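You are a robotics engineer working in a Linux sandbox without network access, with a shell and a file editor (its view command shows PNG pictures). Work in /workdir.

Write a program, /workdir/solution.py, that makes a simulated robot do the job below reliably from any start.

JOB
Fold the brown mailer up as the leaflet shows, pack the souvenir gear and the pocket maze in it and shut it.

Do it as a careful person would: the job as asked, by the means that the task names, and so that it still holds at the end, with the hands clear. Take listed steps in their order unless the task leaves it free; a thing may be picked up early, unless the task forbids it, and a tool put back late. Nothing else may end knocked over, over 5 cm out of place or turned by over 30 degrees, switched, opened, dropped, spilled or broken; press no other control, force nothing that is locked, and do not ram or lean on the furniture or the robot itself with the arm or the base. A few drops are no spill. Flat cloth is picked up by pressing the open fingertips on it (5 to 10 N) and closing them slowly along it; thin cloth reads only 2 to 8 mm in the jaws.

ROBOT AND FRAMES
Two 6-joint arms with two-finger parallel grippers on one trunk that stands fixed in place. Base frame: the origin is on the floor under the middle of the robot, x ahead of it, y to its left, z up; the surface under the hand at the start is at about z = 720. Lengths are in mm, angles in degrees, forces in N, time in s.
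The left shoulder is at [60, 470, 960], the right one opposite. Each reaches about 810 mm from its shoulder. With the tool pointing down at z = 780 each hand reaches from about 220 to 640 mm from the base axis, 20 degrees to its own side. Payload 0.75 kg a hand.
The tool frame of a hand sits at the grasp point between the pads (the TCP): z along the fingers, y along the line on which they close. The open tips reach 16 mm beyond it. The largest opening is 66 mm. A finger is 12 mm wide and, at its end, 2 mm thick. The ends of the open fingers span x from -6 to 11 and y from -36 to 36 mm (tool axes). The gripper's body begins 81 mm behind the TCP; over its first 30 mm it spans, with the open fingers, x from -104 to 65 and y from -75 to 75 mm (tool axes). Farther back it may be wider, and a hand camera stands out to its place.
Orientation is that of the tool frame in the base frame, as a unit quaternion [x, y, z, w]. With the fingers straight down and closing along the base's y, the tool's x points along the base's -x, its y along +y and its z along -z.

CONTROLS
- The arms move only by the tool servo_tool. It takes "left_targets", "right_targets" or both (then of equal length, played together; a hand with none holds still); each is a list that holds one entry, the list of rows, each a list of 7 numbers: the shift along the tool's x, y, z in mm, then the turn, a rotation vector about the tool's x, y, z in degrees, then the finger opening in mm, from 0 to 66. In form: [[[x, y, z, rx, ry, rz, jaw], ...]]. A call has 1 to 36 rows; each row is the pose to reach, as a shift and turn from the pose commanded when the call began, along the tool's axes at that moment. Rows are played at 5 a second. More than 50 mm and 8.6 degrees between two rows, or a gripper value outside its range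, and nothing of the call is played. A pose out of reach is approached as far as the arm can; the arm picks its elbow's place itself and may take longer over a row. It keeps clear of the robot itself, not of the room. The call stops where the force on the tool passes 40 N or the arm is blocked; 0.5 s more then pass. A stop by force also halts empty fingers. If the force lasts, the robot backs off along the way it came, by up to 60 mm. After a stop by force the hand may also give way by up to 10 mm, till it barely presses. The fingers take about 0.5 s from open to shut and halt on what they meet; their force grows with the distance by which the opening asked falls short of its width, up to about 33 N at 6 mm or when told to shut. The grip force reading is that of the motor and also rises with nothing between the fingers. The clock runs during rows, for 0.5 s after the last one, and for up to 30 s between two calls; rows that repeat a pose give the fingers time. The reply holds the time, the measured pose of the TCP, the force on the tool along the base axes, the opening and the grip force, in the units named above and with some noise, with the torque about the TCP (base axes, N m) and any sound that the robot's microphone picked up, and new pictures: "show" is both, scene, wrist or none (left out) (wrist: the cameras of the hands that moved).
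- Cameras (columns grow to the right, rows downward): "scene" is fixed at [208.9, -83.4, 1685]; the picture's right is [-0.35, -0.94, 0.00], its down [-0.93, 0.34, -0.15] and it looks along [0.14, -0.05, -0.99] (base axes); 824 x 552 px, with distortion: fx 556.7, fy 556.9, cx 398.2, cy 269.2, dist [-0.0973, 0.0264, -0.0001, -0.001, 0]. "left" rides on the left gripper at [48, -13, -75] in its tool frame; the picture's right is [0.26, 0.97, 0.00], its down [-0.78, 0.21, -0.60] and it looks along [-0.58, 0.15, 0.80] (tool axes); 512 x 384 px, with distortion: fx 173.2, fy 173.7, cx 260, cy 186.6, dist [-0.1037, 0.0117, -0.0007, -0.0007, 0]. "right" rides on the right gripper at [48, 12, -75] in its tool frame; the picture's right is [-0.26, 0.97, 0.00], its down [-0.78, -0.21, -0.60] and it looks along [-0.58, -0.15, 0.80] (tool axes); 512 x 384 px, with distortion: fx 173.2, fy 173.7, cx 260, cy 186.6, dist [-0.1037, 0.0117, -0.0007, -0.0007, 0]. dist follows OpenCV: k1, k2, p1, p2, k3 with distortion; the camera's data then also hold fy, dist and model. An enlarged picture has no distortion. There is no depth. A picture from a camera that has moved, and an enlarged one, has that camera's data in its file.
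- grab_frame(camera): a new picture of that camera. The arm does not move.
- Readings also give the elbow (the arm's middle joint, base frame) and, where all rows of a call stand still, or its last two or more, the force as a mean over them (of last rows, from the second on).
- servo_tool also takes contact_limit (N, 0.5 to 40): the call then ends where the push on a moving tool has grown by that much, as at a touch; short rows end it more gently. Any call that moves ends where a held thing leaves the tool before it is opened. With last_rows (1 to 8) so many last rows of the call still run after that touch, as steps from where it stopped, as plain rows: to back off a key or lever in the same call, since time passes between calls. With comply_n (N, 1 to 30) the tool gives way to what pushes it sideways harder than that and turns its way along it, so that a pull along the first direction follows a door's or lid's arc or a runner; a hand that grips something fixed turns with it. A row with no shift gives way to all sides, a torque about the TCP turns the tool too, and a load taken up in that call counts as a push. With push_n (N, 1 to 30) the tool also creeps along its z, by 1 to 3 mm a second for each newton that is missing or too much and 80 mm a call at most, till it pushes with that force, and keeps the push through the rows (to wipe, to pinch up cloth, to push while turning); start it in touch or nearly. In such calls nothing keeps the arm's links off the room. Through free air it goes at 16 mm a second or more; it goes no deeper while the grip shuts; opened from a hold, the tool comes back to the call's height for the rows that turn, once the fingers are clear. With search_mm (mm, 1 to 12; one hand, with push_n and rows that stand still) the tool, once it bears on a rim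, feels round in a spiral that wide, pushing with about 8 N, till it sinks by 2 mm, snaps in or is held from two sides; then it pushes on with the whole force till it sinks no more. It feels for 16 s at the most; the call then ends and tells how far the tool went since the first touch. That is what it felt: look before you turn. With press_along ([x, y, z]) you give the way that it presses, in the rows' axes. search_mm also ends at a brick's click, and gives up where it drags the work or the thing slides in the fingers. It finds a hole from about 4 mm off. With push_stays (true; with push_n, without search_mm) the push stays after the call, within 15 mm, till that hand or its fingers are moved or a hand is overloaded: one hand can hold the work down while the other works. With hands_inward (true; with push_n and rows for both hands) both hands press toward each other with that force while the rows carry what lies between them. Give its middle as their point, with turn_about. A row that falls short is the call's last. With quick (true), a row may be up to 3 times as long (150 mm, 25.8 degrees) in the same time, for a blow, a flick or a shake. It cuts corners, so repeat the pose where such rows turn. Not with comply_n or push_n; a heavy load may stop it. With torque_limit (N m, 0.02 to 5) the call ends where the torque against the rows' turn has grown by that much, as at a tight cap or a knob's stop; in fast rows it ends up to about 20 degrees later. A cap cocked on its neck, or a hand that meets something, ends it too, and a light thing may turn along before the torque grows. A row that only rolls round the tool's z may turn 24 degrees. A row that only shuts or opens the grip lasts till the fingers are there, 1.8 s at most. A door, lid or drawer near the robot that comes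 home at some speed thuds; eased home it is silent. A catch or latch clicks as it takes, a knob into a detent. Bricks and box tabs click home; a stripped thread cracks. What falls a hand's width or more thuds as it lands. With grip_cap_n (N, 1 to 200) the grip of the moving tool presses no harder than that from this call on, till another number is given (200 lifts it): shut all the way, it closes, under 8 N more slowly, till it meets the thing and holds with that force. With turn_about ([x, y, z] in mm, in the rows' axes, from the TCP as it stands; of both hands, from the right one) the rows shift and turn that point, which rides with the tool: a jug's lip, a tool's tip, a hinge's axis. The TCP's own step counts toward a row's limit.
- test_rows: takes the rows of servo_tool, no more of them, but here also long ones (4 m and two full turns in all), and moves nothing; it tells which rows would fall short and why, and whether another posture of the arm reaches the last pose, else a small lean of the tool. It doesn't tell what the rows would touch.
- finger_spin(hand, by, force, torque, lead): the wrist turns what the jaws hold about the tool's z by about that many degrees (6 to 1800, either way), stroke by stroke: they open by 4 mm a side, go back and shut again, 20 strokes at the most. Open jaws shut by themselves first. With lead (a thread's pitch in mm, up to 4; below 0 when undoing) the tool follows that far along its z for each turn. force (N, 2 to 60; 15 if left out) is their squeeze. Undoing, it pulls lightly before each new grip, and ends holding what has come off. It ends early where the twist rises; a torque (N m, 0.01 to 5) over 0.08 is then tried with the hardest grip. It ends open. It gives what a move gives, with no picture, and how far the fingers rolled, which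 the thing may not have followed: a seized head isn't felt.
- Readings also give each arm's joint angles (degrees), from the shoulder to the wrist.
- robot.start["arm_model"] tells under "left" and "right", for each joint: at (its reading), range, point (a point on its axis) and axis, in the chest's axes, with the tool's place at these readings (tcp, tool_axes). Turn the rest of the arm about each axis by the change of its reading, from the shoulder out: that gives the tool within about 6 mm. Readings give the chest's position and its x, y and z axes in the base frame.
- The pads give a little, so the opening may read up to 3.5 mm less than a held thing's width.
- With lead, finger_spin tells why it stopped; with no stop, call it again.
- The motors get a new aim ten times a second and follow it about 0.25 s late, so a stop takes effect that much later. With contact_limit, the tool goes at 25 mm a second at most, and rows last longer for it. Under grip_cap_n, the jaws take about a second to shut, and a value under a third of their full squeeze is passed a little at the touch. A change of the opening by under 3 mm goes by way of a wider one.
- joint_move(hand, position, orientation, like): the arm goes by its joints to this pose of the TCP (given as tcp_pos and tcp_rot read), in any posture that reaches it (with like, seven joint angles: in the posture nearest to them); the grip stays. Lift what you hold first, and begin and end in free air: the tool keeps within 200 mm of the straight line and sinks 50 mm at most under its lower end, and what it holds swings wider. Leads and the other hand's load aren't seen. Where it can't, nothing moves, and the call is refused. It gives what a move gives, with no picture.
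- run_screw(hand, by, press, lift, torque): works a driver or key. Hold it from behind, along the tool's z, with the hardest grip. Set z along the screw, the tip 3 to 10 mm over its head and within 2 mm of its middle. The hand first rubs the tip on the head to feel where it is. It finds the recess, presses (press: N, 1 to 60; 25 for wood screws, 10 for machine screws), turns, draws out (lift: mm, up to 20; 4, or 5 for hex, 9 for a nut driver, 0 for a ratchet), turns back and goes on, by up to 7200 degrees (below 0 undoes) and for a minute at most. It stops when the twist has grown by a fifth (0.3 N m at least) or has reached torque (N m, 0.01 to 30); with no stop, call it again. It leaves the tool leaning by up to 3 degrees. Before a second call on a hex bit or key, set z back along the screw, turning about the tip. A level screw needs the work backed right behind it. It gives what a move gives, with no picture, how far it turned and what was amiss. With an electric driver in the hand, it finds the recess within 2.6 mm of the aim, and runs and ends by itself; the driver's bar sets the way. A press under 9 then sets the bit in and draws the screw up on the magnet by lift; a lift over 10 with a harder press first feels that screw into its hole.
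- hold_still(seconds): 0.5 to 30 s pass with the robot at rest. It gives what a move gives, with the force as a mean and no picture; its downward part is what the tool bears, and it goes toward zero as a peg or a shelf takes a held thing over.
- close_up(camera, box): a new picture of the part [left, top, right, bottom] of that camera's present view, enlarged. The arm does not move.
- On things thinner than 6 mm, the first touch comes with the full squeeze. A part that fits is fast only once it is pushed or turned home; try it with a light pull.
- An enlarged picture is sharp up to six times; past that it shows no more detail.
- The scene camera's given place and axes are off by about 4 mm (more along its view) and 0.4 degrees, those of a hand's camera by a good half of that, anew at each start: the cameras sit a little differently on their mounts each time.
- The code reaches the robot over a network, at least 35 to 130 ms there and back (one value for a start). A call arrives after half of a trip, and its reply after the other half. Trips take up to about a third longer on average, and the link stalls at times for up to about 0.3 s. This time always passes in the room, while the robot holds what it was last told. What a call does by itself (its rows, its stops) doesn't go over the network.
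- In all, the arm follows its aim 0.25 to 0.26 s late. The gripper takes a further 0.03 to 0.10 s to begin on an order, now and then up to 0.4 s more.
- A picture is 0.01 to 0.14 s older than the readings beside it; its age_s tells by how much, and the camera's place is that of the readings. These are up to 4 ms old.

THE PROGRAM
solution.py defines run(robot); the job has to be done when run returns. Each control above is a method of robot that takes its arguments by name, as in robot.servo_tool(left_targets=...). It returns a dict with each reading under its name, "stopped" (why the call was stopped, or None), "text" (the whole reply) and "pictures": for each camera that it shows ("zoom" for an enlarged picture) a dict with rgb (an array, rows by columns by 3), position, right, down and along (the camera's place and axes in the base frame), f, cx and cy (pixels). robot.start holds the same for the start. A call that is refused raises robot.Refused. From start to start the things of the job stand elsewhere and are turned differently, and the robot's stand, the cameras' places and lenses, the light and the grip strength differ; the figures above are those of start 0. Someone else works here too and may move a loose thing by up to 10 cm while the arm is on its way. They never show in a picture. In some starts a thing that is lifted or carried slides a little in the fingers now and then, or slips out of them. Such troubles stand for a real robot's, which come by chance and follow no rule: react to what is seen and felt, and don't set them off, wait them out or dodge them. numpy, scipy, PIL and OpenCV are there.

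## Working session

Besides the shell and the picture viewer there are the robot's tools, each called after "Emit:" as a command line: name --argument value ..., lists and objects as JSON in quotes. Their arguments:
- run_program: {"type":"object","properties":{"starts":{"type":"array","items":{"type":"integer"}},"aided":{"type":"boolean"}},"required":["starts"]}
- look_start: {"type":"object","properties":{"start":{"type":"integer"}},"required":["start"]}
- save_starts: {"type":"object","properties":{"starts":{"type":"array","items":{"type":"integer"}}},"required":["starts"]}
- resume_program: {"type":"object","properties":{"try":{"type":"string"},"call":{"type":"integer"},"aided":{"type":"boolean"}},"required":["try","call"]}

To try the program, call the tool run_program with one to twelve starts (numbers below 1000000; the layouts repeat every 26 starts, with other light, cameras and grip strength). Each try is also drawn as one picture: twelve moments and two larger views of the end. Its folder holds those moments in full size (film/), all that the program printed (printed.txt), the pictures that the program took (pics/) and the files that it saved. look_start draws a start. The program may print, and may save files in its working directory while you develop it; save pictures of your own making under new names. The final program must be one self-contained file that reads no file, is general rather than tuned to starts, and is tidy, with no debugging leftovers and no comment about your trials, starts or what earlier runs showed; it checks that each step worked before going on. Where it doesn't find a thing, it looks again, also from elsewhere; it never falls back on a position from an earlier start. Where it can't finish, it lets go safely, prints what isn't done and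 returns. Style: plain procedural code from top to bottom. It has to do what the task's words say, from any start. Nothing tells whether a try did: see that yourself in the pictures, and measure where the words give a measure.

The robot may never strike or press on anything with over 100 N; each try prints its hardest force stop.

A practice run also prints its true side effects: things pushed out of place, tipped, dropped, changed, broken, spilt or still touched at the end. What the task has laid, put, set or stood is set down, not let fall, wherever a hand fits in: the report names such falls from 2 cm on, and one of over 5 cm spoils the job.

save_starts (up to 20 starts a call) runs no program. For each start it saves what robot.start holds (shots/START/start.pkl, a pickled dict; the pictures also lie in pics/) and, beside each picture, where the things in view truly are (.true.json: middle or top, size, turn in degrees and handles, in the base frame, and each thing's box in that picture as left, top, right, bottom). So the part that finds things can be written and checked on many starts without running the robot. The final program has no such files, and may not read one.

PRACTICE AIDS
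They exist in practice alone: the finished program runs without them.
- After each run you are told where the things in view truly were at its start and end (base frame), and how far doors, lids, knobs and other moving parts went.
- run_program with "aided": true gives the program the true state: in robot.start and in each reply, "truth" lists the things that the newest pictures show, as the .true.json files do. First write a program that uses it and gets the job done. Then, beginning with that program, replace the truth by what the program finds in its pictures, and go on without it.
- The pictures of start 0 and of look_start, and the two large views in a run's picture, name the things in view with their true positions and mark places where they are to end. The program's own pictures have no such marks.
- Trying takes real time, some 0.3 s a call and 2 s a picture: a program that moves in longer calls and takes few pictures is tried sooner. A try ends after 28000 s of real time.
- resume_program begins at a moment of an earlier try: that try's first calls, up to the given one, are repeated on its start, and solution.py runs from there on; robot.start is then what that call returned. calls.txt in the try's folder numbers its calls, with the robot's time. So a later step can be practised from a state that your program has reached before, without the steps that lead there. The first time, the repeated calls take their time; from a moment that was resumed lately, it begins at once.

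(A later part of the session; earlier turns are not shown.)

```bash
cd /workdir/dev; ls; wc -l *.py; cat core.py
```

```text
act.py
act2.py
cal.pkl
cal.py
cal1.py
core.py
dbg.py
fold.py
main.py
mk.sh
model.py
old
p6.py
p7.py
plan.py
see.py
show.py
t10.py
t11.py
u.py
  228 act.py
   94 act2.py
  103 cal.py
   32 cal1.py
  300 core.py
   35 dbg.py
  164 fold.py
   30 main.py
   63 model.py
   13 p6.py
   17 p7.py
   83 plan.py
  194 see.py
   10 show.py
   10 t10.py
   14 t11.py
   39 u.py
 1429 total
import cv2
import numpy as np
from scipy.optimize import least_squares
from scipy.spatial.transform import Rotation

S = {}
HANDS = ("left", "right")
SIDE = {"left": -1, "right": 1}
OTHER = {"left": "right", "right": "left"}
TABLE = 720.0


# ---------------------------------------------------------------- poses

def sin(a):
    return np.sin(np.radians(a))


def cos(a):
    return np.cos(np.radians(a))


def rx(a):
    c, s = cos(a), sin(a)
    return np.array([[1, 0, 0], [0, c, -s], [0, s, c]])


def ry(a):
    c, s = cos(a), sin(a)
    return np.array([[c, 0, s], [0, 1, 0], [-s, 0, c]])


def rz(a):
    c, s = cos(a), sin(a)
    return np.array([[c, -s, 0], [s, c, 0], [0, 0, 1]])


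def pose(p, R=np.eye(3)):
    T = np.eye(4)
    T[:3, :3] = R
    T[:3, 3] = p
    return T


def inv(T):
    return pose(-T[:3, :3].T @ T[:3, 3], T[:3, :3].T)


def apply(T, P):
    return np.asarray(P, float) @ T[:3, :3].T + T[:3, 3]


def rotvec(R):
    return np.degrees(cv2.Rodrigues(np.ascontiguousarray(R))[0].ravel())


def turn(v):
    return cv2.Rodrigues(np.radians(np.asarray(v, float)))[0]


def nudge(x):
    return pose(x[:3], turn(x[3:6]))


def unit(v):
    v = np.asarray(v, float)
    return v / np.linalg.norm(v)


def axes(z, y):
    z = unit(z)
    y = unit(np.asarray(y, float) - z * (np.asarray(y, float) @ z))
    return np.stack([np.cross(y, z), y, z], 1)


def blend(A, B, f):
    return pose(A[:3, 3] + (B[:3, 3] - A[:3, 3]) * f, A[:3, :3] @ turn(rotvec(A[:3, :3].T @ B[:3, :3]) * f))


def gap(A, B):
    return np.linalg.norm(A[:3, 3] - B[:3, 3]), np.linalg.norm(rotvec(A[:3, :3].T @ B[:3, :3]))


# ---------------------------------------------------------------- arm model

FLANGE = ry(90)
WRIST = 199.7
LOW = np.array([-170, -100, 12, -168, 3, -168])
HIGH = np.array([170, 68, 172, 168, 121, 168])
GIVE = np.array([0.14, 0.26, 0.14, 0.5, 0.4, 0.5])


def chain(h, q):
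    s = SIDE[h]
    shoulder = np.array([60, -470.0 * s, 960])
    R1 = rz(s * q[0])
    R2 = R1 @ ry(q[1])
    R3 = R2 @ ry(q[2] - 90)
    R4 = R3 @ rx(s * q[3])
    R5 = R4 @ ry(q[4])
    R6 = R5 @ rx(s * q[5])
    elbow = shoulder + R2 @ [60, 0, 300]
    wrist = elbow + R3[:, 0] * 300
    points = np.array([shoulder, shoulder, elbow, wrist, wrist, wrist])
    pins = np.array([s * R1[:, 2], R2[:, 1], R3[:, 1], s * R4[:, 0], R5[:, 1], s * R6[:, 0]])
    return pose(wrist + R6[:, 0] * WRIST, R6 @ FLANGE), points, pins


def forward(h, q):
    return chain(h, q)[0]


def solve(h, T):
    """Joint angles for a tool pose; None if it is out of reach."""
    s = SIDE[h]
    w = T[:3, 3] - WRIST * T[:3, 2] - [60, -470.0 * s, 960]
    r, upper = np.hypot(w[0], w[1]), np.hypot(60, 300)
    d = np.hypot(r, w[2])
    if not 60 < d < upper + 298:
        return None
    q1 = np.degrees(np.arctan2(w[1], w[0]))
    lean = np.degrees(np.arctan2(r, w[2]) - np.arccos((upper ** 2 + d * d - 300 ** 2) / (2 * upper * d)))
    q2 = lean - np.degrees(np.arctan2(60, 300))
    q3 = (np.degrees(np.arctan2(r - upper * sin(lean), w[2] - upper * cos(lean))) - q2) % 360
    W = (rz(q1) @ ry(q2 + q3 - 90)).T @ T[:3, :3] @ FLANGE.T
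    q4, q5, q6 = np.arctan2(W[1, 0], -W[2, 0]), np.arccos(np.clip(W[0, 0], -1, 1)), np.arctan2(W[0, 1], W[0, 2])
    return np.r_[s * q1, q2, q3, np.degrees([s * q4, q5, s * q6])]


def reachable(h, T, margin=0.0):
    q = solve(h, T)
    return q is not None and bool(np.all(q > LOW + margin) and np.all(q < HIGH - margin))


def lead(h, q, way, load):
    """How far each joint's command has to lie off its angle to move it that way: friction, sag and a push downward."""
    T, points, pins = chain(h, q)

    def torque(centre, force, n=6):
        return (np.cross((centre - points) * 1e-3, force) * pins).sum(1) * (np.arange(6) < n)

    g = np.array([0, 0, -9.81])
    weight = (torque((points[1] + points[2]) / 2, 0.8 * g, 2) + torque(0.4 * points[2] + 0.6 * points[3], 0.9 * g, 3)
              + torque(points[3] + 90 * T[:3, 2] - 15 * T[:3, 0], g))
    push = torque(apply(T, load[1]), load[0])
    friction = np.array([0.135, 0.42, 0.235, 0.17, 0.25, 0.22])
    friction += (np.abs(weight) + np.abs(weight - push)) / 2 * [0, 0.085, 0.064, 0.05, 0.2, 0]
    sag = np.array([0.02, -0.38, -0.08, 0, -0.05, 0]) - weight * [0, 0.12, 0.057, 0.9, 0.37, 0.5]
    trim = S["trim"][h]
    return sag + GIVE * push + trim.mean(0) + way * (friction + (trim[0] - trim[1]) / 2)


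# ---------------------------------------------------------------- moving

def call(name, **args):
    reply = getattr(S["robot"], name)(**args)
    S["now"].update({k: v for k, v in reply.items() if k != "pictures"})
    return reply


def reading(h):
    return pose(S["now"][h + "_tcp_pos"], Rotation.from_quat(S["now"][h + "_tcp_rot"]).as_matrix())


def joints(h):
    q = np.delete(np.array(S["now"][h + "_joint angles"], float), 2)
    T, points, pins = chain(h, q)
    J = np.cross(pins, T[:3, 3] - points).T * np.pi / 180
    return q + J.T @ np.linalg.solve(J @ J.T + 2 * np.eye(3), reading(h)[:3, 3] - T[:3, 3])


def tool(h):
    """Where the tool truly is, by the calibrated joints."""
    return forward(h, joints(h) + S["offset"][h])


def jump(h, T):
    """Free move by the joints; it also fixes the commanded pose."""
    q = solve(h, T) - S["offset"][h]
    C = forward(h, q)
    call("joint_move", hand=h, position=C[:3, 3].tolist(),
         orientation=Rotation.from_matrix(C[:3, :3]).as_quat().tolist(), like=np.insert(q, 2, 0).tolist())
    S["command"][h], S["aim"][h], S["way"][h], S["goal"][h] = C, T, np.zeros(6), q


def spaced(first, poses, step, twist=7.0):
    out = []
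    for T in poses:
        d, a = gap(first, T)
        n = max(1, int(np.ceil(max(d / step, a / twist) - 1e-6)))
        out += [blend(first, T, (i + 1) / n) for i in range(n)]
        first = T
    return out


def commands(h, path):
    """Commanded poses that take the arm truly along the path; also the joints and ways they end in."""
    q, way, out, load = joints(h), S["way"][h].copy(), [], S["load"][h]
    if np.any(load[0]) and S["goal"].get(h) is not None:
        q = S["goal"][h]
    for T in path:
        if not reachable(h, T):
            raise Failed(f"a pose is out of the {h} hand's reach")
        goal = solve(h, T) - S["offset"][h]
        if np.abs(goal - q).max() > 60:
            raise Failed(f"the {h} wrist would have to flip")
        moved = np.abs(goal - q) > 0.04
        new = np.where(moved, np.sign(goal - q), way)
        out.append([])
        if new[1] != way[1] and np.abs(goal - q)[:3].max() < 1.5:
            out[-1].append(forward(h, q + lead(h, q, new * 0.8, load)))
        q, way = np.where(moved, goal, q), new
        out[-1].append(forward(h, goal + lead(h, goal, way, load)))
    return out, q, way


def play(paths, jaws=None, rest=0, **options):
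    """Runs the hands along their paths, a pose a row. Returns why it stopped, or None."""
    n = max(len(p) for p in paths.values()) + rest
    plans, openings = {}, {}
    for h, path in paths.items():
        jaw = (jaws or {}).get(h, S["jaw"][h])
        openings[h] = [jaw] * n if np.isscalar(jaw) else list(jaw) + [jaw[-1]] * (n - len(jaw))
        plans[h], S["goal"][h], S["way"][h] = commands(h, list(path) + [path[-1]] * (n - len(path)))
        S["aim"][h] = path[-1]
    rows = {h: [] for h in paths}
    last = {h: S["command"][h] for h in paths}
    for k in range(n):
        for i in range(-max(len(plans[h][k]) for h in paths), 0):
            nxt = {h: plans[h][k][i] if -i <= len(plans[h][k]) else last[h] for h in paths}
            parts = max(int(np.ceil(max(d / 48, a / 8.3, 0.1))) for d, a in (gap(last[h], nxt[h]) for h in paths))
            for h in paths:
                rows[h] += [(blend(last[h], nxt[h], (j + 1) / parts), openings[h][k]) for j in range(parts)]
            last = nxt
    total = len(next(iter(rows.values())))
    show = options.pop("show", None)
    for k in range(0, total, 36):
        args = dict(options)
        for h in paths:
            shifts = [(inv(S["command"][h]) @ T, jaw) for T, jaw in rows[h][k:k + 36]]
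            args[h + "_targets"] = [[[*D[:3, 3].tolist(), *rotvec(D[:3, :3]).tolist(), float(jaw)] for D, jaw in shifts]]
            S["command"][h], S["jaw"][h] = rows[h][k:k + 36][-1]
        if show and k + 36 >= total:
            args["show"] = show
        S["reply"] = call("servo_tool", **args)
        if S["reply"]["stopped"]:
            print("stopped:", S["reply"]["stopped"])  #D
            for h in paths:
                S["command"][h], S["aim"][h], S["way"][h], S["goal"][h] = reading(h), tool(h), np.zeros(6), joints(h)
            return S["reply"]["stopped"]
    return None


def move(h, poses, jaw=None, step=30.0, **options):
    poses = [poses] if isinstance(poses, np.ndarray) else poses
    return play({h: spaced(S["aim"][h], poses, step)}, None if jaw is None else {h: jaw}, **options)


def swing(h, T, jaw=None, **options):
    """Through free air by the joints, so that the wrist never has to flip."""
    if not reachable(h, T):
        raise Failed(f"a pose is out of the {h} hand's reach")
    a, b = solve(h, S["aim"][h]), solve(h, T)
    n = int(np.abs((b - a) / [4, 4, 5, 7, 7, 8]).max()) + 1
    return move(h, [forward(h, a + (b - a) * (i + 1) / n) for i in range(n)], jaw, 45, **options)


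def bear(h, newtons, point=(0, 0, 16), aside=(0, 0, 0), **options):
    """Makes the hand press down, and aside, with that point of it from now on."""
    S["load"][h] = (np.array([0, 0, -newtons]) + aside, point)
    return play({h: [S["aim"][h]]}, **options)


def learn(h, gain=0.6):
    """After a move in free air: trims the leads by what the joints missed."""
    miss = np.clip(S["goal"][h] - joints(h), -0.5, 0.5) * gain
    for row, sign in ((0, 1), (1, -1)):
        S["trim"][h][row] += np.where(S["way"][h] == sign, miss, 0.4 * miss)
    S["trim"][h] = np.clip(S["trim"][h], -0.8, 0.8)


def settle(h, within=0.8, tries=3):
    for _ in range(tries):
        learn(h)
        if gap(tool(h), S["aim"][h])[0] < within:
            return
        play({h: [S["aim"][h]]})


class Failed(Exception):
    pass


def begin(robot):
    S.update(robot=robot, now={k: v for k, v in robot.start.items() if k != "pictures"}, command={}, aim={}, way={}, goal={})
    S["offset"] = {h: np.zeros(6) for h in HANDS}
    S["trim"] = {h: np.zeros((2, 6)) for h in HANDS}
    S["folds"], S["items"] = {}, {}
    S["jaw"] = {h: 66.0 for h in HANDS}
    S["load"] = {h: (np.zeros(3), (0, 0, 16)) for h in HANDS}
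```

```bash
cd /workdir/dev; cat model.py see.py
```

```text
# ---------------------------------------------------------------- the mailer
# Its frame: origin under the middle of the floor, u to the right, v toward the lid, w up.

CARD = 2.4


def both_sides(half):
    return half + [(-u, v) for u, v in half[::-1]]


def both_ends(half):
    return half + [(u, -v) for u, v in half[::-1]]


# name: parent, the way it points when flat, where its crease lies along that way, outline
PANELS = {
    "floor": (None, (0, 0), 0, both_sides([(88.3, -52.4), (88.3, 52.4)])),
    "front": ("floor", (0, -1), 52.4, both_sides([(5.5, -102.3), (9.5, -106.3), (11, -111.8), (85.8, -111.8), (85.8, -52.4)])),
    "back": ("floor", (0, 1), 52.4, both_sides([(85.8, 52.4), (85.8, 111.4)])),
    "lid": ("back", (0, 1), 111.4, both_sides([(78, 111.4), (78, 213)])),
    "tuck": ("lid", (0, 1), 213, both_sides([(72.5, 213), (72.5, 244.5), (70.9, 252.7), (66.2, 259.7), (59.2, 264.4), (51, 266)])),
}
EAR = [(85, 55.5), (128.8, 55.5), (133.1, 59.8), (133.1, 94), (108, 108.3), (85, 109.7)]
SIDE_PANELS = {
    "front ear": ("front", 85, [(u, -v) for u, v in EAR[::-1]]),
    "back ear": ("back", 85, EAR),
    "wing": ("lid", 77, [(77, 114.1), (85, 115.1), (93, 118.4), (102, 124.6), (110.7, 133.6), (120.2, 146), (127, 157.5),
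                         (127, 188.6), (77, 207.2)]),
    "outer": ("floor", 88.3, both_ends([(88.3, -54.3), (147.4, -54.3)])),
    "top": ("outer", 147.4, both_ends([(147.4, -50.2), (154.1, -50.2)])),
    "inner": ("top", 154.1, both_ends([(154.1, -50.2), (210.6, -47), (210.6, -38), (213.9, -35.4), (213.9, -19.6), (210.6, -17)])),
}
for hand, sign in SIDE.items():
    for part, (parent, crease, outline) in SIDE_PANELS.items():
        PANELS[f"{hand} {part}"] = (parent if parent in PANELS else f"{hand} {parent}", (sign, 0), crease,
                                    [(sign * u, v) for u, v in outline[::sign]])


def placed(name, folds):
    """Takes a panel's points from the flat blank to where they are with the creases at these angles."""
    parent, way, crease, _ = PANELS[name]
    if parent is None:
        return np.eye(4)
    pin = np.array([way[0] * crease, way[1] * crease, CARD / 2])
    R = turn(np.array([way[1], -way[0], 0.0]) * folds.get(name, 0.0))
    return placed(parent, folds) @ pose(pin - R @ pin, R)


UPRIGHT = axes([0, 0, -1], [-1, 0, 0])
TIP = (2.5, 0, 16)


def lean(out=0.0, fore=0.0, spin=0.0):
    """A hand's attitude over the mailer's right half: leaning to the right, leaning to the robot, turned about itself."""
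    return ry(out) @ rx(fore) @ UPRIGHT @ rz(spin)


def at(h, place, R, point=TIP):
    """The tool pose that puts this point of the hand at a place of the mailer; mirrored for the left hand."""
    T = pose(np.asarray(place, float) - R @ point, R)
    return S["box"] @ np.diag([SIDE[h], 1, 1, 1]) @ T @ np.diag([1, SIDE[h], 1, 1])


# ---------------------------------------------------------------- seeing the mailer

def edge_samples(outline):
    """Points along a panel's outline, each with the way the edge runs and the way out of the panel."""
    corners = np.array(outline, float)
    hand = np.sign(cv2.contourArea(corners.astype(np.float32), oriented=True))
    rows = []
    for a, b in zip(corners, np.roll(corners, -1, 0)):
        n = int(np.linalg.norm(b - a) / 4)
        way = unit(b - a)
        rows += [[[*(a + (b - a) * (i + 0.5) / n), 0], [*way, 0], [hand * way[1], -hand * way[0], 0]] for i in range(n)]
    return np.array(rows)


def stencil(outline):
    mask = np.zeros((600, 600), np.uint8)
    return cv2.fillPoly(mask, [np.round((np.array(outline) + 300) * 16).astype(np.int32)], 1, shift=4) > 0


EDGES = {name: edge_samples(panel[3]) for name, panel in PANELS.items()}
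STENCILS = {name: stencil(panel[3]) for name, panel in PANELS.items()}


def camera_pose(picture):
    return pose(picture["position"], np.stack([picture["right"], picture["down"], picture["along"]], 1))


def project(view, C, P):
    d = (P - C[:3, 3]) @ C[:3, :3]
    x, y = d[..., 0] / np.maximum(d[..., 2], 1e-3), d[..., 1] / np.maximum(d[..., 2], 1e-3)
    k1, k2, p1, p2, k3 = view["dist"]
    r = np.minimum(x * x + y * y, 7)
    g = 1 + k1 * r + k2 * r * r + k3 * r ** 3
    x, y = x * g + 2 * p1 * x * y + p2 * (r + 2 * x * x), y * g + p1 * (r + 2 * y * y) + 2 * p2 * x * y
    return np.clip(np.stack([view["cx"] + view["f"] * x, view["cy"] + view["fy"] * y], -1), -9999, 9999)


def sample(image, at_pixels):
    pixels = at_pixels.astype(np.float32)
    return cv2.remap(image, pixels[..., 0], pixels[..., 1], cv2.INTER_LINEAR, borderValue=(np.nan,) * 4)


def table_grid(step):
    x, y = np.meshgrid(np.arange(150.0, 720, step), np.arange(-420.0, 400, step), indexing="ij")
    return np.stack([x, y, np.full_like(x, TABLE)], -1)


def viewed(picture, C):
    """A picture with its camera's place and with how much each pixel looks like card, gear or maze."""
    view = {"f": picture["f"], "fy": picture.get("fy", picture["f"]), "cx": picture["cx"], "cy": picture["cy"],
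            "dist": picture.get("dist", [0] * 5), "C": C}
    view["rgb"] = picture["rgb"]  #D
    rgb = picture["rgb"].astype(np.float32)
    light = cv2.blur(rgb.mean(2), (5, 5))
    dark = light < 0.27 * np.percentile(light, 85)
    table = sample(cv2.blur(rgb, (3, 3)), project(view, C, table_grid(10)[9:42, 26:])).reshape(-1, 3) + 5
    table = table[table.mean(1) > 0.4 * np.percentile(light, 85)]
    if len(table) > 20:
        warmth = table[:, 0] / table[:, 2]
        table = table[warmth < np.percentile(warmth, 8) + 0.08]
        rgb /= np.clip(np.median(table / table.mean(1)[:, None], 0), 0.88, 1.12).astype(np.float32)
    red, green, blue = np.moveaxis(rgb, 2, 0)
    view["souvenir gear"] = ((green - red) / (green + 25) > 0.11) & (green > blue) & (light > 20)
    view["pocket maze"] = (red - green - np.abs(green - blue)) / (red + 25) > 0.14
    hidden = cv2.dilate(cv2.erode(dark.astype(np.uint8), np.ones((3, 3))), np.ones((11, 11)))
    hidden |= cv2.dilate((view["souvenir gear"] | view["pocket maze"]).astype(np.uint8), np.ones((5, 5)))
    view["tan"] = np.where(hidden, np.nan, cv2.GaussianBlur(red - blue, (0, 0), 0.7))
    view["card"] = np.where(hidden, np.nan, cv2.GaussianBlur(np.clip((red - blue) / (light + 20) * 5.5, 0, 1), (0, 0), 1.5))
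    return view


def covered(eye, points, frames):
    """Whether the rays from the eye through these points meet one of the panels."""
    hit = np.zeros(len(points), bool)
    for name, F in frames.items():
        start, ways = apply(inv(F), eye), (points - eye) @ F[:3, :3]
        far = (CARD / 2 - start[2]) / np.where(ways[:, 2] == 0, 1e-9, ways[:, 2])
        cells = np.clip(np.round(start[:2] + far[:, None] * ways[:, :2] + 300), 0, 599).astype(int)
        hit |= (far > 0) & STENCILS[name][cells[:, 1], cells[:, 0]]
    return hit


def frames_of(box, folds):
    return {name: box @ placed(name, folds) for name in PANELS}


def silhouette(view, C, frames):
    """The samples of the mailer's outline in a view: their panels' points, and in the room a step of one pixel outward."""
    eye, own, places, steps = C[:3, 3], {}, [], []
    for name, F in frames.items():
        own[name] = EDGES[name][:, 0] + [0, 0, CARD * (apply(inv(F), eye)[2] > CARD / 2)]
        P = apply(F, own[name])
        across = np.cross(EDGES[name][:, 1] @ F[:3, :3].T, P - eye)
        across /= np.linalg.norm(across, axis=1)[:, None]
        outward = (across * (EDGES[name][:, 2] @ F[:3, :3].T)).sum(1)
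        places.append(P)
        steps.append(across * (np.sign(outward) * (np.abs(outward) > 0.15) * np.abs((P - eye) @ C[:3, 2]) / view["f"])[:, None])
    places, steps = np.vstack(places), np.vstack(steps)
    pixels = project(view, C, places)
    keep = steps.any(1) & (pixels > 4).all(1) & (pixels < np.array(view["tan"].shape[::-1]) - 5).all(1)
    for n in (3, 7):
        keep[keep] = ~covered(eye, (places + n * steps)[keep], frames)
    split = np.split(keep, np.cumsum([len(p) for p in own.values()])[:-1])
    return {name: own[name][k] for name, k in zip(own, split)}, places[keep], steps[keep]


def fit(views, box, folds, doubt, slack=(0.6, 0.25), radii=(10, 7, 5, 3, 2, 2)):
    """Lays the model's outline on the card's edges in the views.

    doubt tells how far the place, the turn and each named crease may be off, slack the same for the cameras.
    Returns the box's pose, the folds, the cameras, the share of the outline that was found, and the information matrix.
    """
    names = [name for name in doubt if name in PANELS]
    sigma = np.r_[doubt["place"], doubt["place"], doubt["turn"], [doubt[name] for name in names], np.tile(np.repeat(slack, 3), len(views))]

    def state(x):
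        cameras = [view["C"] @ nudge(c) for view, c in zip(views, x[3 + len(names):].reshape(-1, 6))]
        return box @ pose([x[0], x[1], 0], rz(x[2])), {**folds, **{n: folds.get(n, 0) + d for n, d in zip(names, x[3:])}}, cameras

    def pixels(x, owns):
        B, angles, cameras = state(x)
        frames = frames_of(B, angles)
        return np.vstack([project(view, C, np.vstack([apply(frames[name], P) for name, P in own.items()]))
                          for view, C, own in zip(views, cameras, owns)])

    x = np.zeros(len(sigma))
    for radius in radii:
        B, angles, cameras = state(x)
        owns, normals, profiles = [], [], []
        along = np.arange(-radius, radius + 0.01, 0.25)
        for view, C in zip(views, cameras):
            own, places, steps = silhouette(view, C, frames_of(B, angles))
            owns.append(own)
            if len(places):
                uv = project(view, C, places)
                way = project(view, C, places + steps) - uv
                normals.append(way / np.linalg.norm(way, axis=1)[:, None])
                line = uv[:, None] + normals[-1][:, None] * along[:, None]
                profiles.append(sample(view["tan"], line - 0.6 * normals[-1][:, None]) - sample(view["tan"], line + 0.6 * normals[-1][:, None]))
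        if not profiles:
            return box, folds, cameras, 0.0, None
        normal, profile = np.vstack(normals), np.vstack(profiles)
        clear = np.isfinite(profile[:, np.abs(along) <= 2]).all(1)
        profile = np.nan_to_num(profile)
        best = (profile * (1 - 0.4 * (along / radius) ** 2)).argmax(1)
        found = clear & (profile.max(1) > 4) & (best > 0) & (best < len(along) - 1)
        here = pixels(x, owns)
        J = np.stack([((pixels(x + 0.01 * e, owns) - here) * normal).sum(1) / 0.01 for e in np.eye(len(x))], 1)
        step = np.zeros(len(x))
        for spread in (radius, radius / 2, radius / 3, radius / 4, radius / 4):
            weight = found / (1 + ((along[best] - J @ step) / spread) ** 2) / 0.7 ** 2
            H = (J.T * weight) @ J + np.diag(sigma ** -2.0)
            step = np.linalg.solve(H, (J.T * weight) @ along[best] - x / sigma ** 2)
        x += step
    good = found & (np.abs(along[best] - J @ step) < 1.0)
    return *state(x), good.sum() / max(clear.sum(), 40), H


def search(views, box, folds, reach, twist):
    """The mailer's pose, within this reach and twist, at which it covers the most card and leaves the least beside it."""
    frames = frames_of(np.eye(4), folds)
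    inside = np.vstack([apply(F, (EDGES[name][::7, 0] * 0.7 + EDGES[name][:, 0].mean(0) * 0.3)) for name, F in frames.items()])
    for stride in (12, 3):
        shifts = np.arange(-reach, reach + 1, stride)
        shifts = np.stack(np.meshgrid(shifts, shifts, [0]), -1).reshape(-1, 1, 3)
        turns = np.arange(-twist, twist + 0.1, stride / 2.5)
        score = np.zeros((len(turns), len(shifts)))
        for view in views:
            _, rim, steps = silhouette(view, view["C"], frames_of(box, folds))
            outside = apply(inv(box), rim + 12 * steps / np.linalg.norm(steps, axis=1)[:, None])[::3]
            for points, sign in ((inside, 1), (outside, -1)):
                for i, a in enumerate(turns if len(points) else []):
                    card = sample(view["card"], project(view, view["C"], apply(box @ pose([0, 0, 0], rz(a)), points) + shifts))
                    score[i] += sign * np.nan_to_num(card - 0.4).mean(1)
        i, j = np.unravel_index(score.argmax(), score.shape)
        box, reach, twist = pose(shifts[j, 0]) @ box @ pose([0, 0, 0], rz(turns[i])), 12, 4.8
    return box


def spot(view, name, near=None):
    """The middle of the gear or the maze where the view shows it whole, else None."""
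    pixels = project(view, view["C"], table_grid(1)[:, :720] + [0, 0, 9])
    mask = (sample(view[name].astype(np.float32), pixels) > 0.5).astype(np.uint8)
    best = None
    for outline in cv2.findContours(cv2.morphologyEx(mask, cv2.MORPH_CLOSE, np.ones((5, 5))), cv2.RETR_EXTERNAL, cv2.CHAIN_APPROX_SIMPLE)[0]:
        (column, row), sides, _ = cv2.minAreaRect(outline)
        hull = cv2.moments(cv2.convexHull(outline))
        if min(sides) > 49 and max(sides) < 115 and hull["m00"] > 1950:
            middle = np.array([hull["m01"] / hull["m00"] + 150, hull["m10"] / hull["m00"] - 420])
            if best is None or (near is not None and np.linalg.norm(middle - near) < np.linalg.norm(best - near)):
                best = middle
    return best
```

```bash
cd /workdir/dev; cat cal.py dbg.py act.py
```

```text
# ---------------------------------------------------------------- calibrating the arms on the flat blank

DOWN = axes([0, 0, -1], [0, 1, 0])
SIGHTS = ((40, 130, 840, 10, 0, 0), (70, 60, 810, 35, 0, -70), (110, 40, 830, 5, -20, -80),
          (60, 20, 800, 45, -10, 10), (30, 90, 810, 40, 10, 80), (90, 110, 830, 10, -15, 70))


def rough_view(camera):
    picture = call("grab_frame", camera=camera)["pictures"][camera]
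    return viewed(picture, camera_pose(picture))


def find_blank(cameras):
    S["box"] = search([rough_view(camera) for camera in cameras], pose([340, 60, TABLE], rz(-90)), {}, 204, 72)


def straightened(view):
    """The camera's place, turned by some degrees so that the blank's outline lies on the card's edge."""
    _, rim, steps = silhouette(view, view["C"], frames_of(S["box"], {}))
    tries = [view["C"] @ nudge([0, 0, 0, a, b, c]) for a in range(-7, 8) for b in range(-7, 8) for c in range(-4, 5, 2)]
    both = np.stack([rim - 3 * steps, rim + 3 * steps])
    return max(tries, key=lambda C: np.nansum(-np.diff(sample(view["card"], project(view, C, both)), axis=0))) if len(rim) else view["C"]


def sight_blank(h):
    """For several postures: the joints, the camera's mount, the camera's place over the blank, and how sure that is."""
    side, sights = SIDE[h], []
    for x, y, z, tilt, pitch, spin in SIGHTS:
        T = pose([S["box"][0, 3] + x, S["box"][1, 3] - side * y, z], rx(side * tilt) @ ry(pitch) @ DOWN @ rz(side * spin))
        for _ in range(40):
            if solve(h, T) is None or solve(h, T)[2] < 45:
                T[1, 3] -= side * 10
        swing(h, T, jaw=66, rest=1)
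        learn(h, 0.4)
        view = rough_view(h)
        mount, view["C"] = inv(reading(h)) @ view["C"], straightened(view)
        _, _, (C,), share, H = fit([view], S["box"], {}, {"place": 1e-3, "turn": 1e-3}, (15, 5), (8, 6, 4, 3, 2, 2))
        print(round(share, 2), end=" ")  #D
        if share > 0.7:
            spread = np.linalg.inv(H[3:, 3:]) + np.diag([0.15] * 3 + [0.04] * 3) ** 2
            sights.append((joints(h), mount, inv(S["box"]) @ C, np.linalg.cholesky(np.linalg.inv(spread)).T))
    swing(h, pose([300, -330 * side, 900], DOWN))
    return sights


def calibrate():
    """Finds the joints' offsets, the cameras' mounts and the blank's pose that agree with all sights."""
    sights = {h: sight_blank(h) for h in HANDS}
    if min(len(sights[h]) for h in HANDS) < 4:
        return False
    sigma = np.r_[[0.7, 0.3, 0.3, 3, 1.5, 2.5, 2, 2, 2, 0.25, 0.25, 0.25] * 2, 20, 20, 5]

    def parts(x):
        offsets = {h: x[12 * i:12 * i + 6] for i, h in enumerate(HANDS)}
        mounts = {h: sights[h][0][1] @ nudge(x[12 * i + 6:12 * i + 12]) for i, h in enumerate(HANDS)}
        return offsets, mounts, S["box"] @ pose([x[24], x[25], 0], rz(x[26]))

    def misses(x):
        offsets, mounts, box = parts(x)
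        rows = [x / sigma]
        for h in HANDS:
            for q, _, C, weight in sights[h]:
                D = inv(box @ C) @ forward(h, q + offsets[h]) @ mounts[h]
                rows.append(weight @ np.r_[D[:3, 3], rotvec(D[:3, :3])])
        return np.concatenate(rows)

    best = least_squares(misses, np.zeros(27), method="lm")
    print("calib", np.sqrt(np.mean(best.fun[27:] ** 2)), best.x, parts(best.x)[2][:2, 3])  #D
    if np.sqrt(np.mean(best.fun[27:] ** 2)) > 3.5:
        return False
    S["offset"], S["mount"], S["box"] = parts(best.x)
    S["aim"] = {h: tool(h) for h in HANDS}
    return True


def get_bearings():
    for cameras in (["scene"], ["scene"], ["scene", *HANDS]):
        for h in HANDS:
            jump(h, pose([300, -380 * SIDE[h], 950], DOWN))
        find_blank(cameras)
        if calibrate():
            return
    raise Failed("the flat mailer was not found")


def snapshot(h):
    return viewed(call("grab_frame", camera=h)["pictures"][h], tool(h) @ S["mount"][h])


def observe(h, doubts=(), options=({},)):
    """Updates the mailer's pose and the doubted creases from the hand's camera, trying each option for the creases."""
    views, doubt = [snapshot(h)], {"place": 8, "turn": 3, **dict(doubts)}
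    guesses = [{**S["folds"], **option} for option in options]
    fits = [fit(views, S["box"], folds, doubt) for folds in guesses]
    if max(f[3] for f in fits) < 0.7:
        fits += [fit(views, search(views, S["box"], folds, 120, 34), folds, doubt) for folds in guesses]
    box, folds, _, share, _ = max(fits, key=lambda f: f[3])
    dbg_fit(h, box, folds, [f[3] for f in fits], doubt)  #D
    if share > 0.55:
        S["box"], S["folds"] = box, folds
    return share > 0.55


import pickle, os
np.set_printoptions(precision=1, suppress=True, linewidth=200)
_call = call
def call(name, **args):
    r = _call(name, **args); S['n'] = S.get('n', 0) + 1
    if 'truth' in r:
        S.setdefault('true', {}).update({t['name'].replace('brown mailer ', ''): t for t in r['truth']})
    if r.get('text') and any(k in r['text'] for k in ('click', 'thud', 'short', 'reach', 'heard', 'sound')): print('TEXT', S['n'], [l for l in r['text'].split('\n') if any(k in l for k in ('click', 'thud', 'short', 'reach', 'heard', 'sound'))])
    return r
def mark(tag):
    tr()
    print('MARK', tag, 'call', S['n'], 't', S['now']['time'])
    pickle.dump({k: v for k, v in S.items() if k not in ('robot', 'reply')}, open(f"state_{S['n']}.pkl", 'wb'))
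def restore(robot, run, n):
    import glob
    S.update(pickle.load(open(glob.glob(f'/workdir/runs/{run}*/state_{n}.pkl')[0], 'rb'))); S['robot'] = robot
    S['load'] = {h: (l[0] * np.ones(3), l[1]) for h, l in S['load'].items()}
def err(h, tag='', off=(2.5, 0, 16)):
    M = inv(S['box']); A = M @ tool(h); B = M @ S['aim'][h]; off = np.array(off) * [1, SIDE[h], 1]
    print(tag, h[0], 'tip', apply(A, off), 'err', apply(A, off) - apply(B, off), 'rot', rotvec(A[:3, :3] @ B[:3, :3].T), 'F', M[:3, :3] @ S['now'][h + '_contact_force'], 'w', S['now'][h + '_grip_width'], S['now'][h + '_grip_force'])
def truth(tag='', cams=('scene',)):
    S['true'] = {}
    for cam in cams: call('grab_frame', camera=cam)
    tr(tag)
def tr(tag=''):
    d = S.get('true', {}); m = d.get('brown mailer', {})
    print(tag, 'TRUTH', m.get('centre'), m.get('yaw'), m.get('tilt'), ' '.join(''.join(w[0] for w in k.split()) + '=%.1f' % v['now'] for k, v in sorted(d.items()) if 'now' in v and abs(v['now']) > 2))
    S['true'] = {}
def st(h, tag):
    tr('%s j%.1f g%.1f F%s' % (tag, S['now'][h + '_grip_width'], S['now'][h + '_grip_force'], S['box'][:3, :3].T @ S['now'][h + '_contact_force']))
def dbg_fit(h, box, folds, share, doubt):
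    D = inv(S['box']) @ box
    print('  fit', h, ' '.join('%.2f' % x for x in share), box[:2, 3], '%.1f' % np.degrees(np.arctan2(box[1, 0], box[0, 0])), 'moved', D[:2, 3], ' '.join(''.join(w[0] for w in k.split()) + '=%.1f' % folds[k] for k in doubt if k in PANELS))


# ---------------------------------------------------------------- basic acts

def lifted(T, up=0.0, back=0.0):
    return pose([0, 0, up]) @ T @ pose([0, 0, -back])


def sided(h, point):
    return np.array(point) * [1, SIDE[h], 1]


def width(h):
    return S["now"][h + "_grip_width"]


def rest(h):
    """Takes a hand to its own side, high above the table."""
    T = pose([320, -300 * SIDE[h], 920], rx(15 * SIDE[h]) @ DOWN)
    swing(h, T)
    jump(h, T)


def survey(h, doubts=(), options=({},)):
    """Looks at the whole mailer from the hand's side, and from elsewhere if it is not made out."""
    for place, R in (((150, -20, 150), lean(20, 0, -90)), ((190, -70, 190), lean(25, 0, -75)), ((200, 0, 110), lean(30, 0, -90))):
        T = at(h, place, R)
        if reachable(h, T, 5):
            swing(h, T, jaw=66, rest=1)
            if observe(h, doubts, options):
                tr("survey")  #D
                return
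    raise Failed("the mailer was not made out")


def hover(h, over, jaw, doubts=()):
    """Takes the hand to a pose over the mailer and looks from there, till the mailer is where it was expected."""
    for _ in range(4):
        T = over()
        swing(h, T, jaw=jaw, rest=1)
        learn(h)
        if not observe(h, doubts):
            move(h, lifted(T, 60))
            survey(h, doubts)
        elif gap(T, over())[0] < 15:
            return
    raise Failed("the mailer was not made out")


def press(h, T, newtons):
    """Sets the shut fingertips on the card and leans on it."""
    swing(h, lifted(T, 25, 50), jaw=0)
    move(h, lifted(T, 9))
    learn(h)
    move(h, T, step=3)
    bear(h, newtons, TIP)


def unpress(h):
    bear(h, 0)
    move(h, [lifted(S["aim"][h], 10), lifted(S["aim"][h], 25, 50)], step=15)


def glide(goal):
    """The mailer's poses on its way to this one."""
    distance, angle = gap(S["box"], goal)
    n = int(np.ceil(max(distance / 8, angle / 3, 2)))
    return [blend(S["box"], goal, i / n) for i in range(n + 1)]


def drag(goal, places, least_lean):
    """Slides the mailer to this pose under a fingertip of each hand, set on the best of these places."""
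    paths = {}
    for h in HANDS:
        choices = []
        for u, v in places:
            tips = [apply(box, [u * SIDE[h], v, CARD]) for box in glide(goal)]
            for out in range(least_lean, 50, 5):
                R = rx(out * SIDE[h]) @ DOWN
                path = [pose(tip - R @ TIP, R) for tip in tips]
                if all(reachable(h, lifted(T, up), 14) for T in path for up in (0, 60)):
                    under = [tips[0][:2] - [0, SIDE[h] * out * k] for k in (0, 0.5, 1, 1.5, 2, 2.5)]
                    room = min(np.linalg.norm(item - p) for item in S["items"].values() for p in under)
                    choices.append((3 * min(room, 55) - out - len(choices), path))
                    break
        if not choices:
            raise Failed(f"the mailer is out of the {h} hand's reach")
        paths[h] = max(choices, key=lambda choice: choice[0])[1]
    for h in HANDS:
        press(h, paths[h][0], 10)
    play({h: paths[h][1:] for h in HANDS})
    for h in HANDS:
        bear(h, 0)
    for h in HANDS:
        unpress(h)
    S["box"] = goal


def pry(h, pivot, way, span, roll):
    """Lifts a flat flap: one fingertip holds the card down beside the crease, the other grips the flap's edge, and the hand rolls."""
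    upright = lean(0, 0, 90 * way[1])
    side = np.sign(upright[:2, 1] @ way)
    wide = min(66.0, span + 5)
    level = -np.degrees(CARD / wide) - 0.2
    tip = sided(h, (2.5, -side * wide / 2, 16))

    def rolled(angle, jaw, height=CARD):
        return at(h, [*pivot, height], turn([way[1] * angle, -way[0] * angle, 0]) @ upright, (2.5, -side * jaw / 2, 16))

    swing(h, rolled(level, wide, 100), jaw=wide)
    hover(h, lambda: rolled(level, wide, 45), wide)
    move(h, rolled(level, wide, 9), step=12)
    settle(h)
    move(h, rolled(level, wide), step=3)
    bear(h, 22, tip)
    move(h, rolled(level, span), jaw=span - 15, grip_cap_n=7, rest=3)
    st(h, "shut")  #D
    bear(h, 24, tip, -3 * S["box"][:3, :2] @ [way[0] * SIDE[h], way[1]])
    move(h, rolled(level + 0.7, span), grip_cap_n=13, rest=1)
    play({h: [rolled(a, span - 2) for a in np.r_[np.arange(level + 1.3, 1, 0.6), np.arange(1.5, roll + 0.1, 1.5)]]})
    st(h, "rolled")  #D
    play({h: [rolled(a, span - 2) for a in np.linspace(roll - 3, 0.45 * roll, 6)]})
    S["load"][h] = (np.array([0, 0, -8.0]), tip)
    move(h, rolled(0.45 * roll, wide), jaw=wide, grip_cap_n=200, rest=1)
    bear(h, 0)
    move(h, [lifted(S["aim"][h], 0, 15), lifted(S["aim"][h], 70, 15)], step=12)


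# ---------------------------------------------------------------- the gear and the maze

ITEMS = ("souvenir gear", "pocket maze")
PARKING = (np.array([505.0, -62]), np.array([490.0, -128]))


def find_item(name):
    """Looks with the scene camera, then with the right hand's from several places."""
    for place in (None, (270, -130, 880), (420, -130, 870), (300, -260, 880), (360, -30, 900)):
        if place is not None:
            swing("right", pose(place, DOWN), jaw=66, rest=1)
        middle = spot(rough_view("scene") if place is None else snapshot("right"), name, S["items"].get(name))
        if middle is not None:
            S["items"][name] = middle
            print("found", name, middle, place)  #D
            return
    raise Failed(f"the {name} was not found")


def gripping(h, place, pitch):
    """The pose that grips a thing lying at this place, the hand leaning toward its shoulder."""
    R = rz(np.degrees(np.arctan2(place[1] + 470 * SIDE[h], place[0] - 60))) @ ry(-pitch) @ DOWN
    return pose([*place, TABLE + 8 + 4 * sin(pitch)] - R @ TIP, R)


def easiest(places, hands):
    """The hand, and its least lean, that reaches all these places."""
    for pitch in range(0, 49, 3):
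        for h in hands:
            if all(reachable(h, lifted(gripping(h, place, pitch), up), 13) for place in places for up in (0, 30)):
                return h, pitch
    raise Failed("a thing lies out of reach")


def holds(h):
    return 45 < width(h) < 61


def pick(name, goals=(), hands=("right", "left")):
    """Takes the gear or the maze just off the table, so that it can be set down at the goals. Returns the hand and its lean."""
    for _ in range(6):
        place = S["items"][name]
        h, pitch = easiest([place, *goals], hands)
        swing(h, lifted(gripping(h, place, pitch), 15, 70), jaw=66, rest=1)
        learn(h)
        middle = spot(snapshot(h), name, place)
        print("pick", name, h, pitch, place, middle, S.get("true", {}).get(name, {}).get("centre"))  #D
        if middle is None:
            rest(h)
            find_item(name)
            continue
        S["items"][name] = middle
        if np.linalg.norm(middle - place) > 12 or easiest([middle, *goals], hands)[1] > pitch + 3:
            continue
        T = gripping(h, middle, pitch)
        move(h, lifted(T, 12, 10), step=15)
        settle(h)
        if not move(h, T, step=6, contact_limit=18):
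            move(h, T, jaw=0, rest=2, grip_cap_n=200)
            st(h, "gripped")  #D
            if holds(h) and not move(h, lifted(T, 22), step=8) and holds(h):
                return h, pitch
        move(h, S["aim"][h], jaw=66, rest=1)
        move(h, lifted(T, 15, 70))
    raise Failed(f"the {name} could not be gripped")


def room_beside(place, boxes):
    """How far a place lies from the flat blank at any of these poses."""
    return min(-cv2.pointPolygonTest(np.float32(panel[3]), apply(inv(box), [*place, TABLE])[:2].tolist(), True)
               for box in boxes for panel in PANELS.values())


def parked(name):
    return min(np.linalg.norm(S["items"][name] - place) for place in PARKING) < 12


def park(boxes):
    """Sets the gear and the maze down behind the right side, at places that the blank at these poses leaves free."""
    for _ in range(6):
        moves = [(np.linalg.norm(S["items"][name] - place), name, place) for name, other in (ITEMS, ITEMS[::-1]) for place in PARKING
                 if not parked(name) and np.linalg.norm(S["items"][other] - place) > 60 and room_beside(place, boxes) > 32]
        if not moves:
            return
        _, name, place = min(moves, key=lambda m: m[0])
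        h, pitch = pick(name, [place])
        T = gripping(h, place, pitch)
        if not move(h, lifted(T, 22), step=20) and holds(h):
            move(h, lifted(T, -1), step=6)
            S["items"][name] = place
        move(h, S["aim"][h], jaw=66, rest=1)
        move(h, [lifted(S["aim"][h], 12, 10), lifted(S["aim"][h], 15, 70)], rest=1)
        middle = spot(snapshot(h), name, place)
        print("parked", name, middle)  #D
        if h == "left" or middle is None:
            rest(h)
        if middle is None:
            find_item(name)
        else:
            S["items"][name] = middle
```

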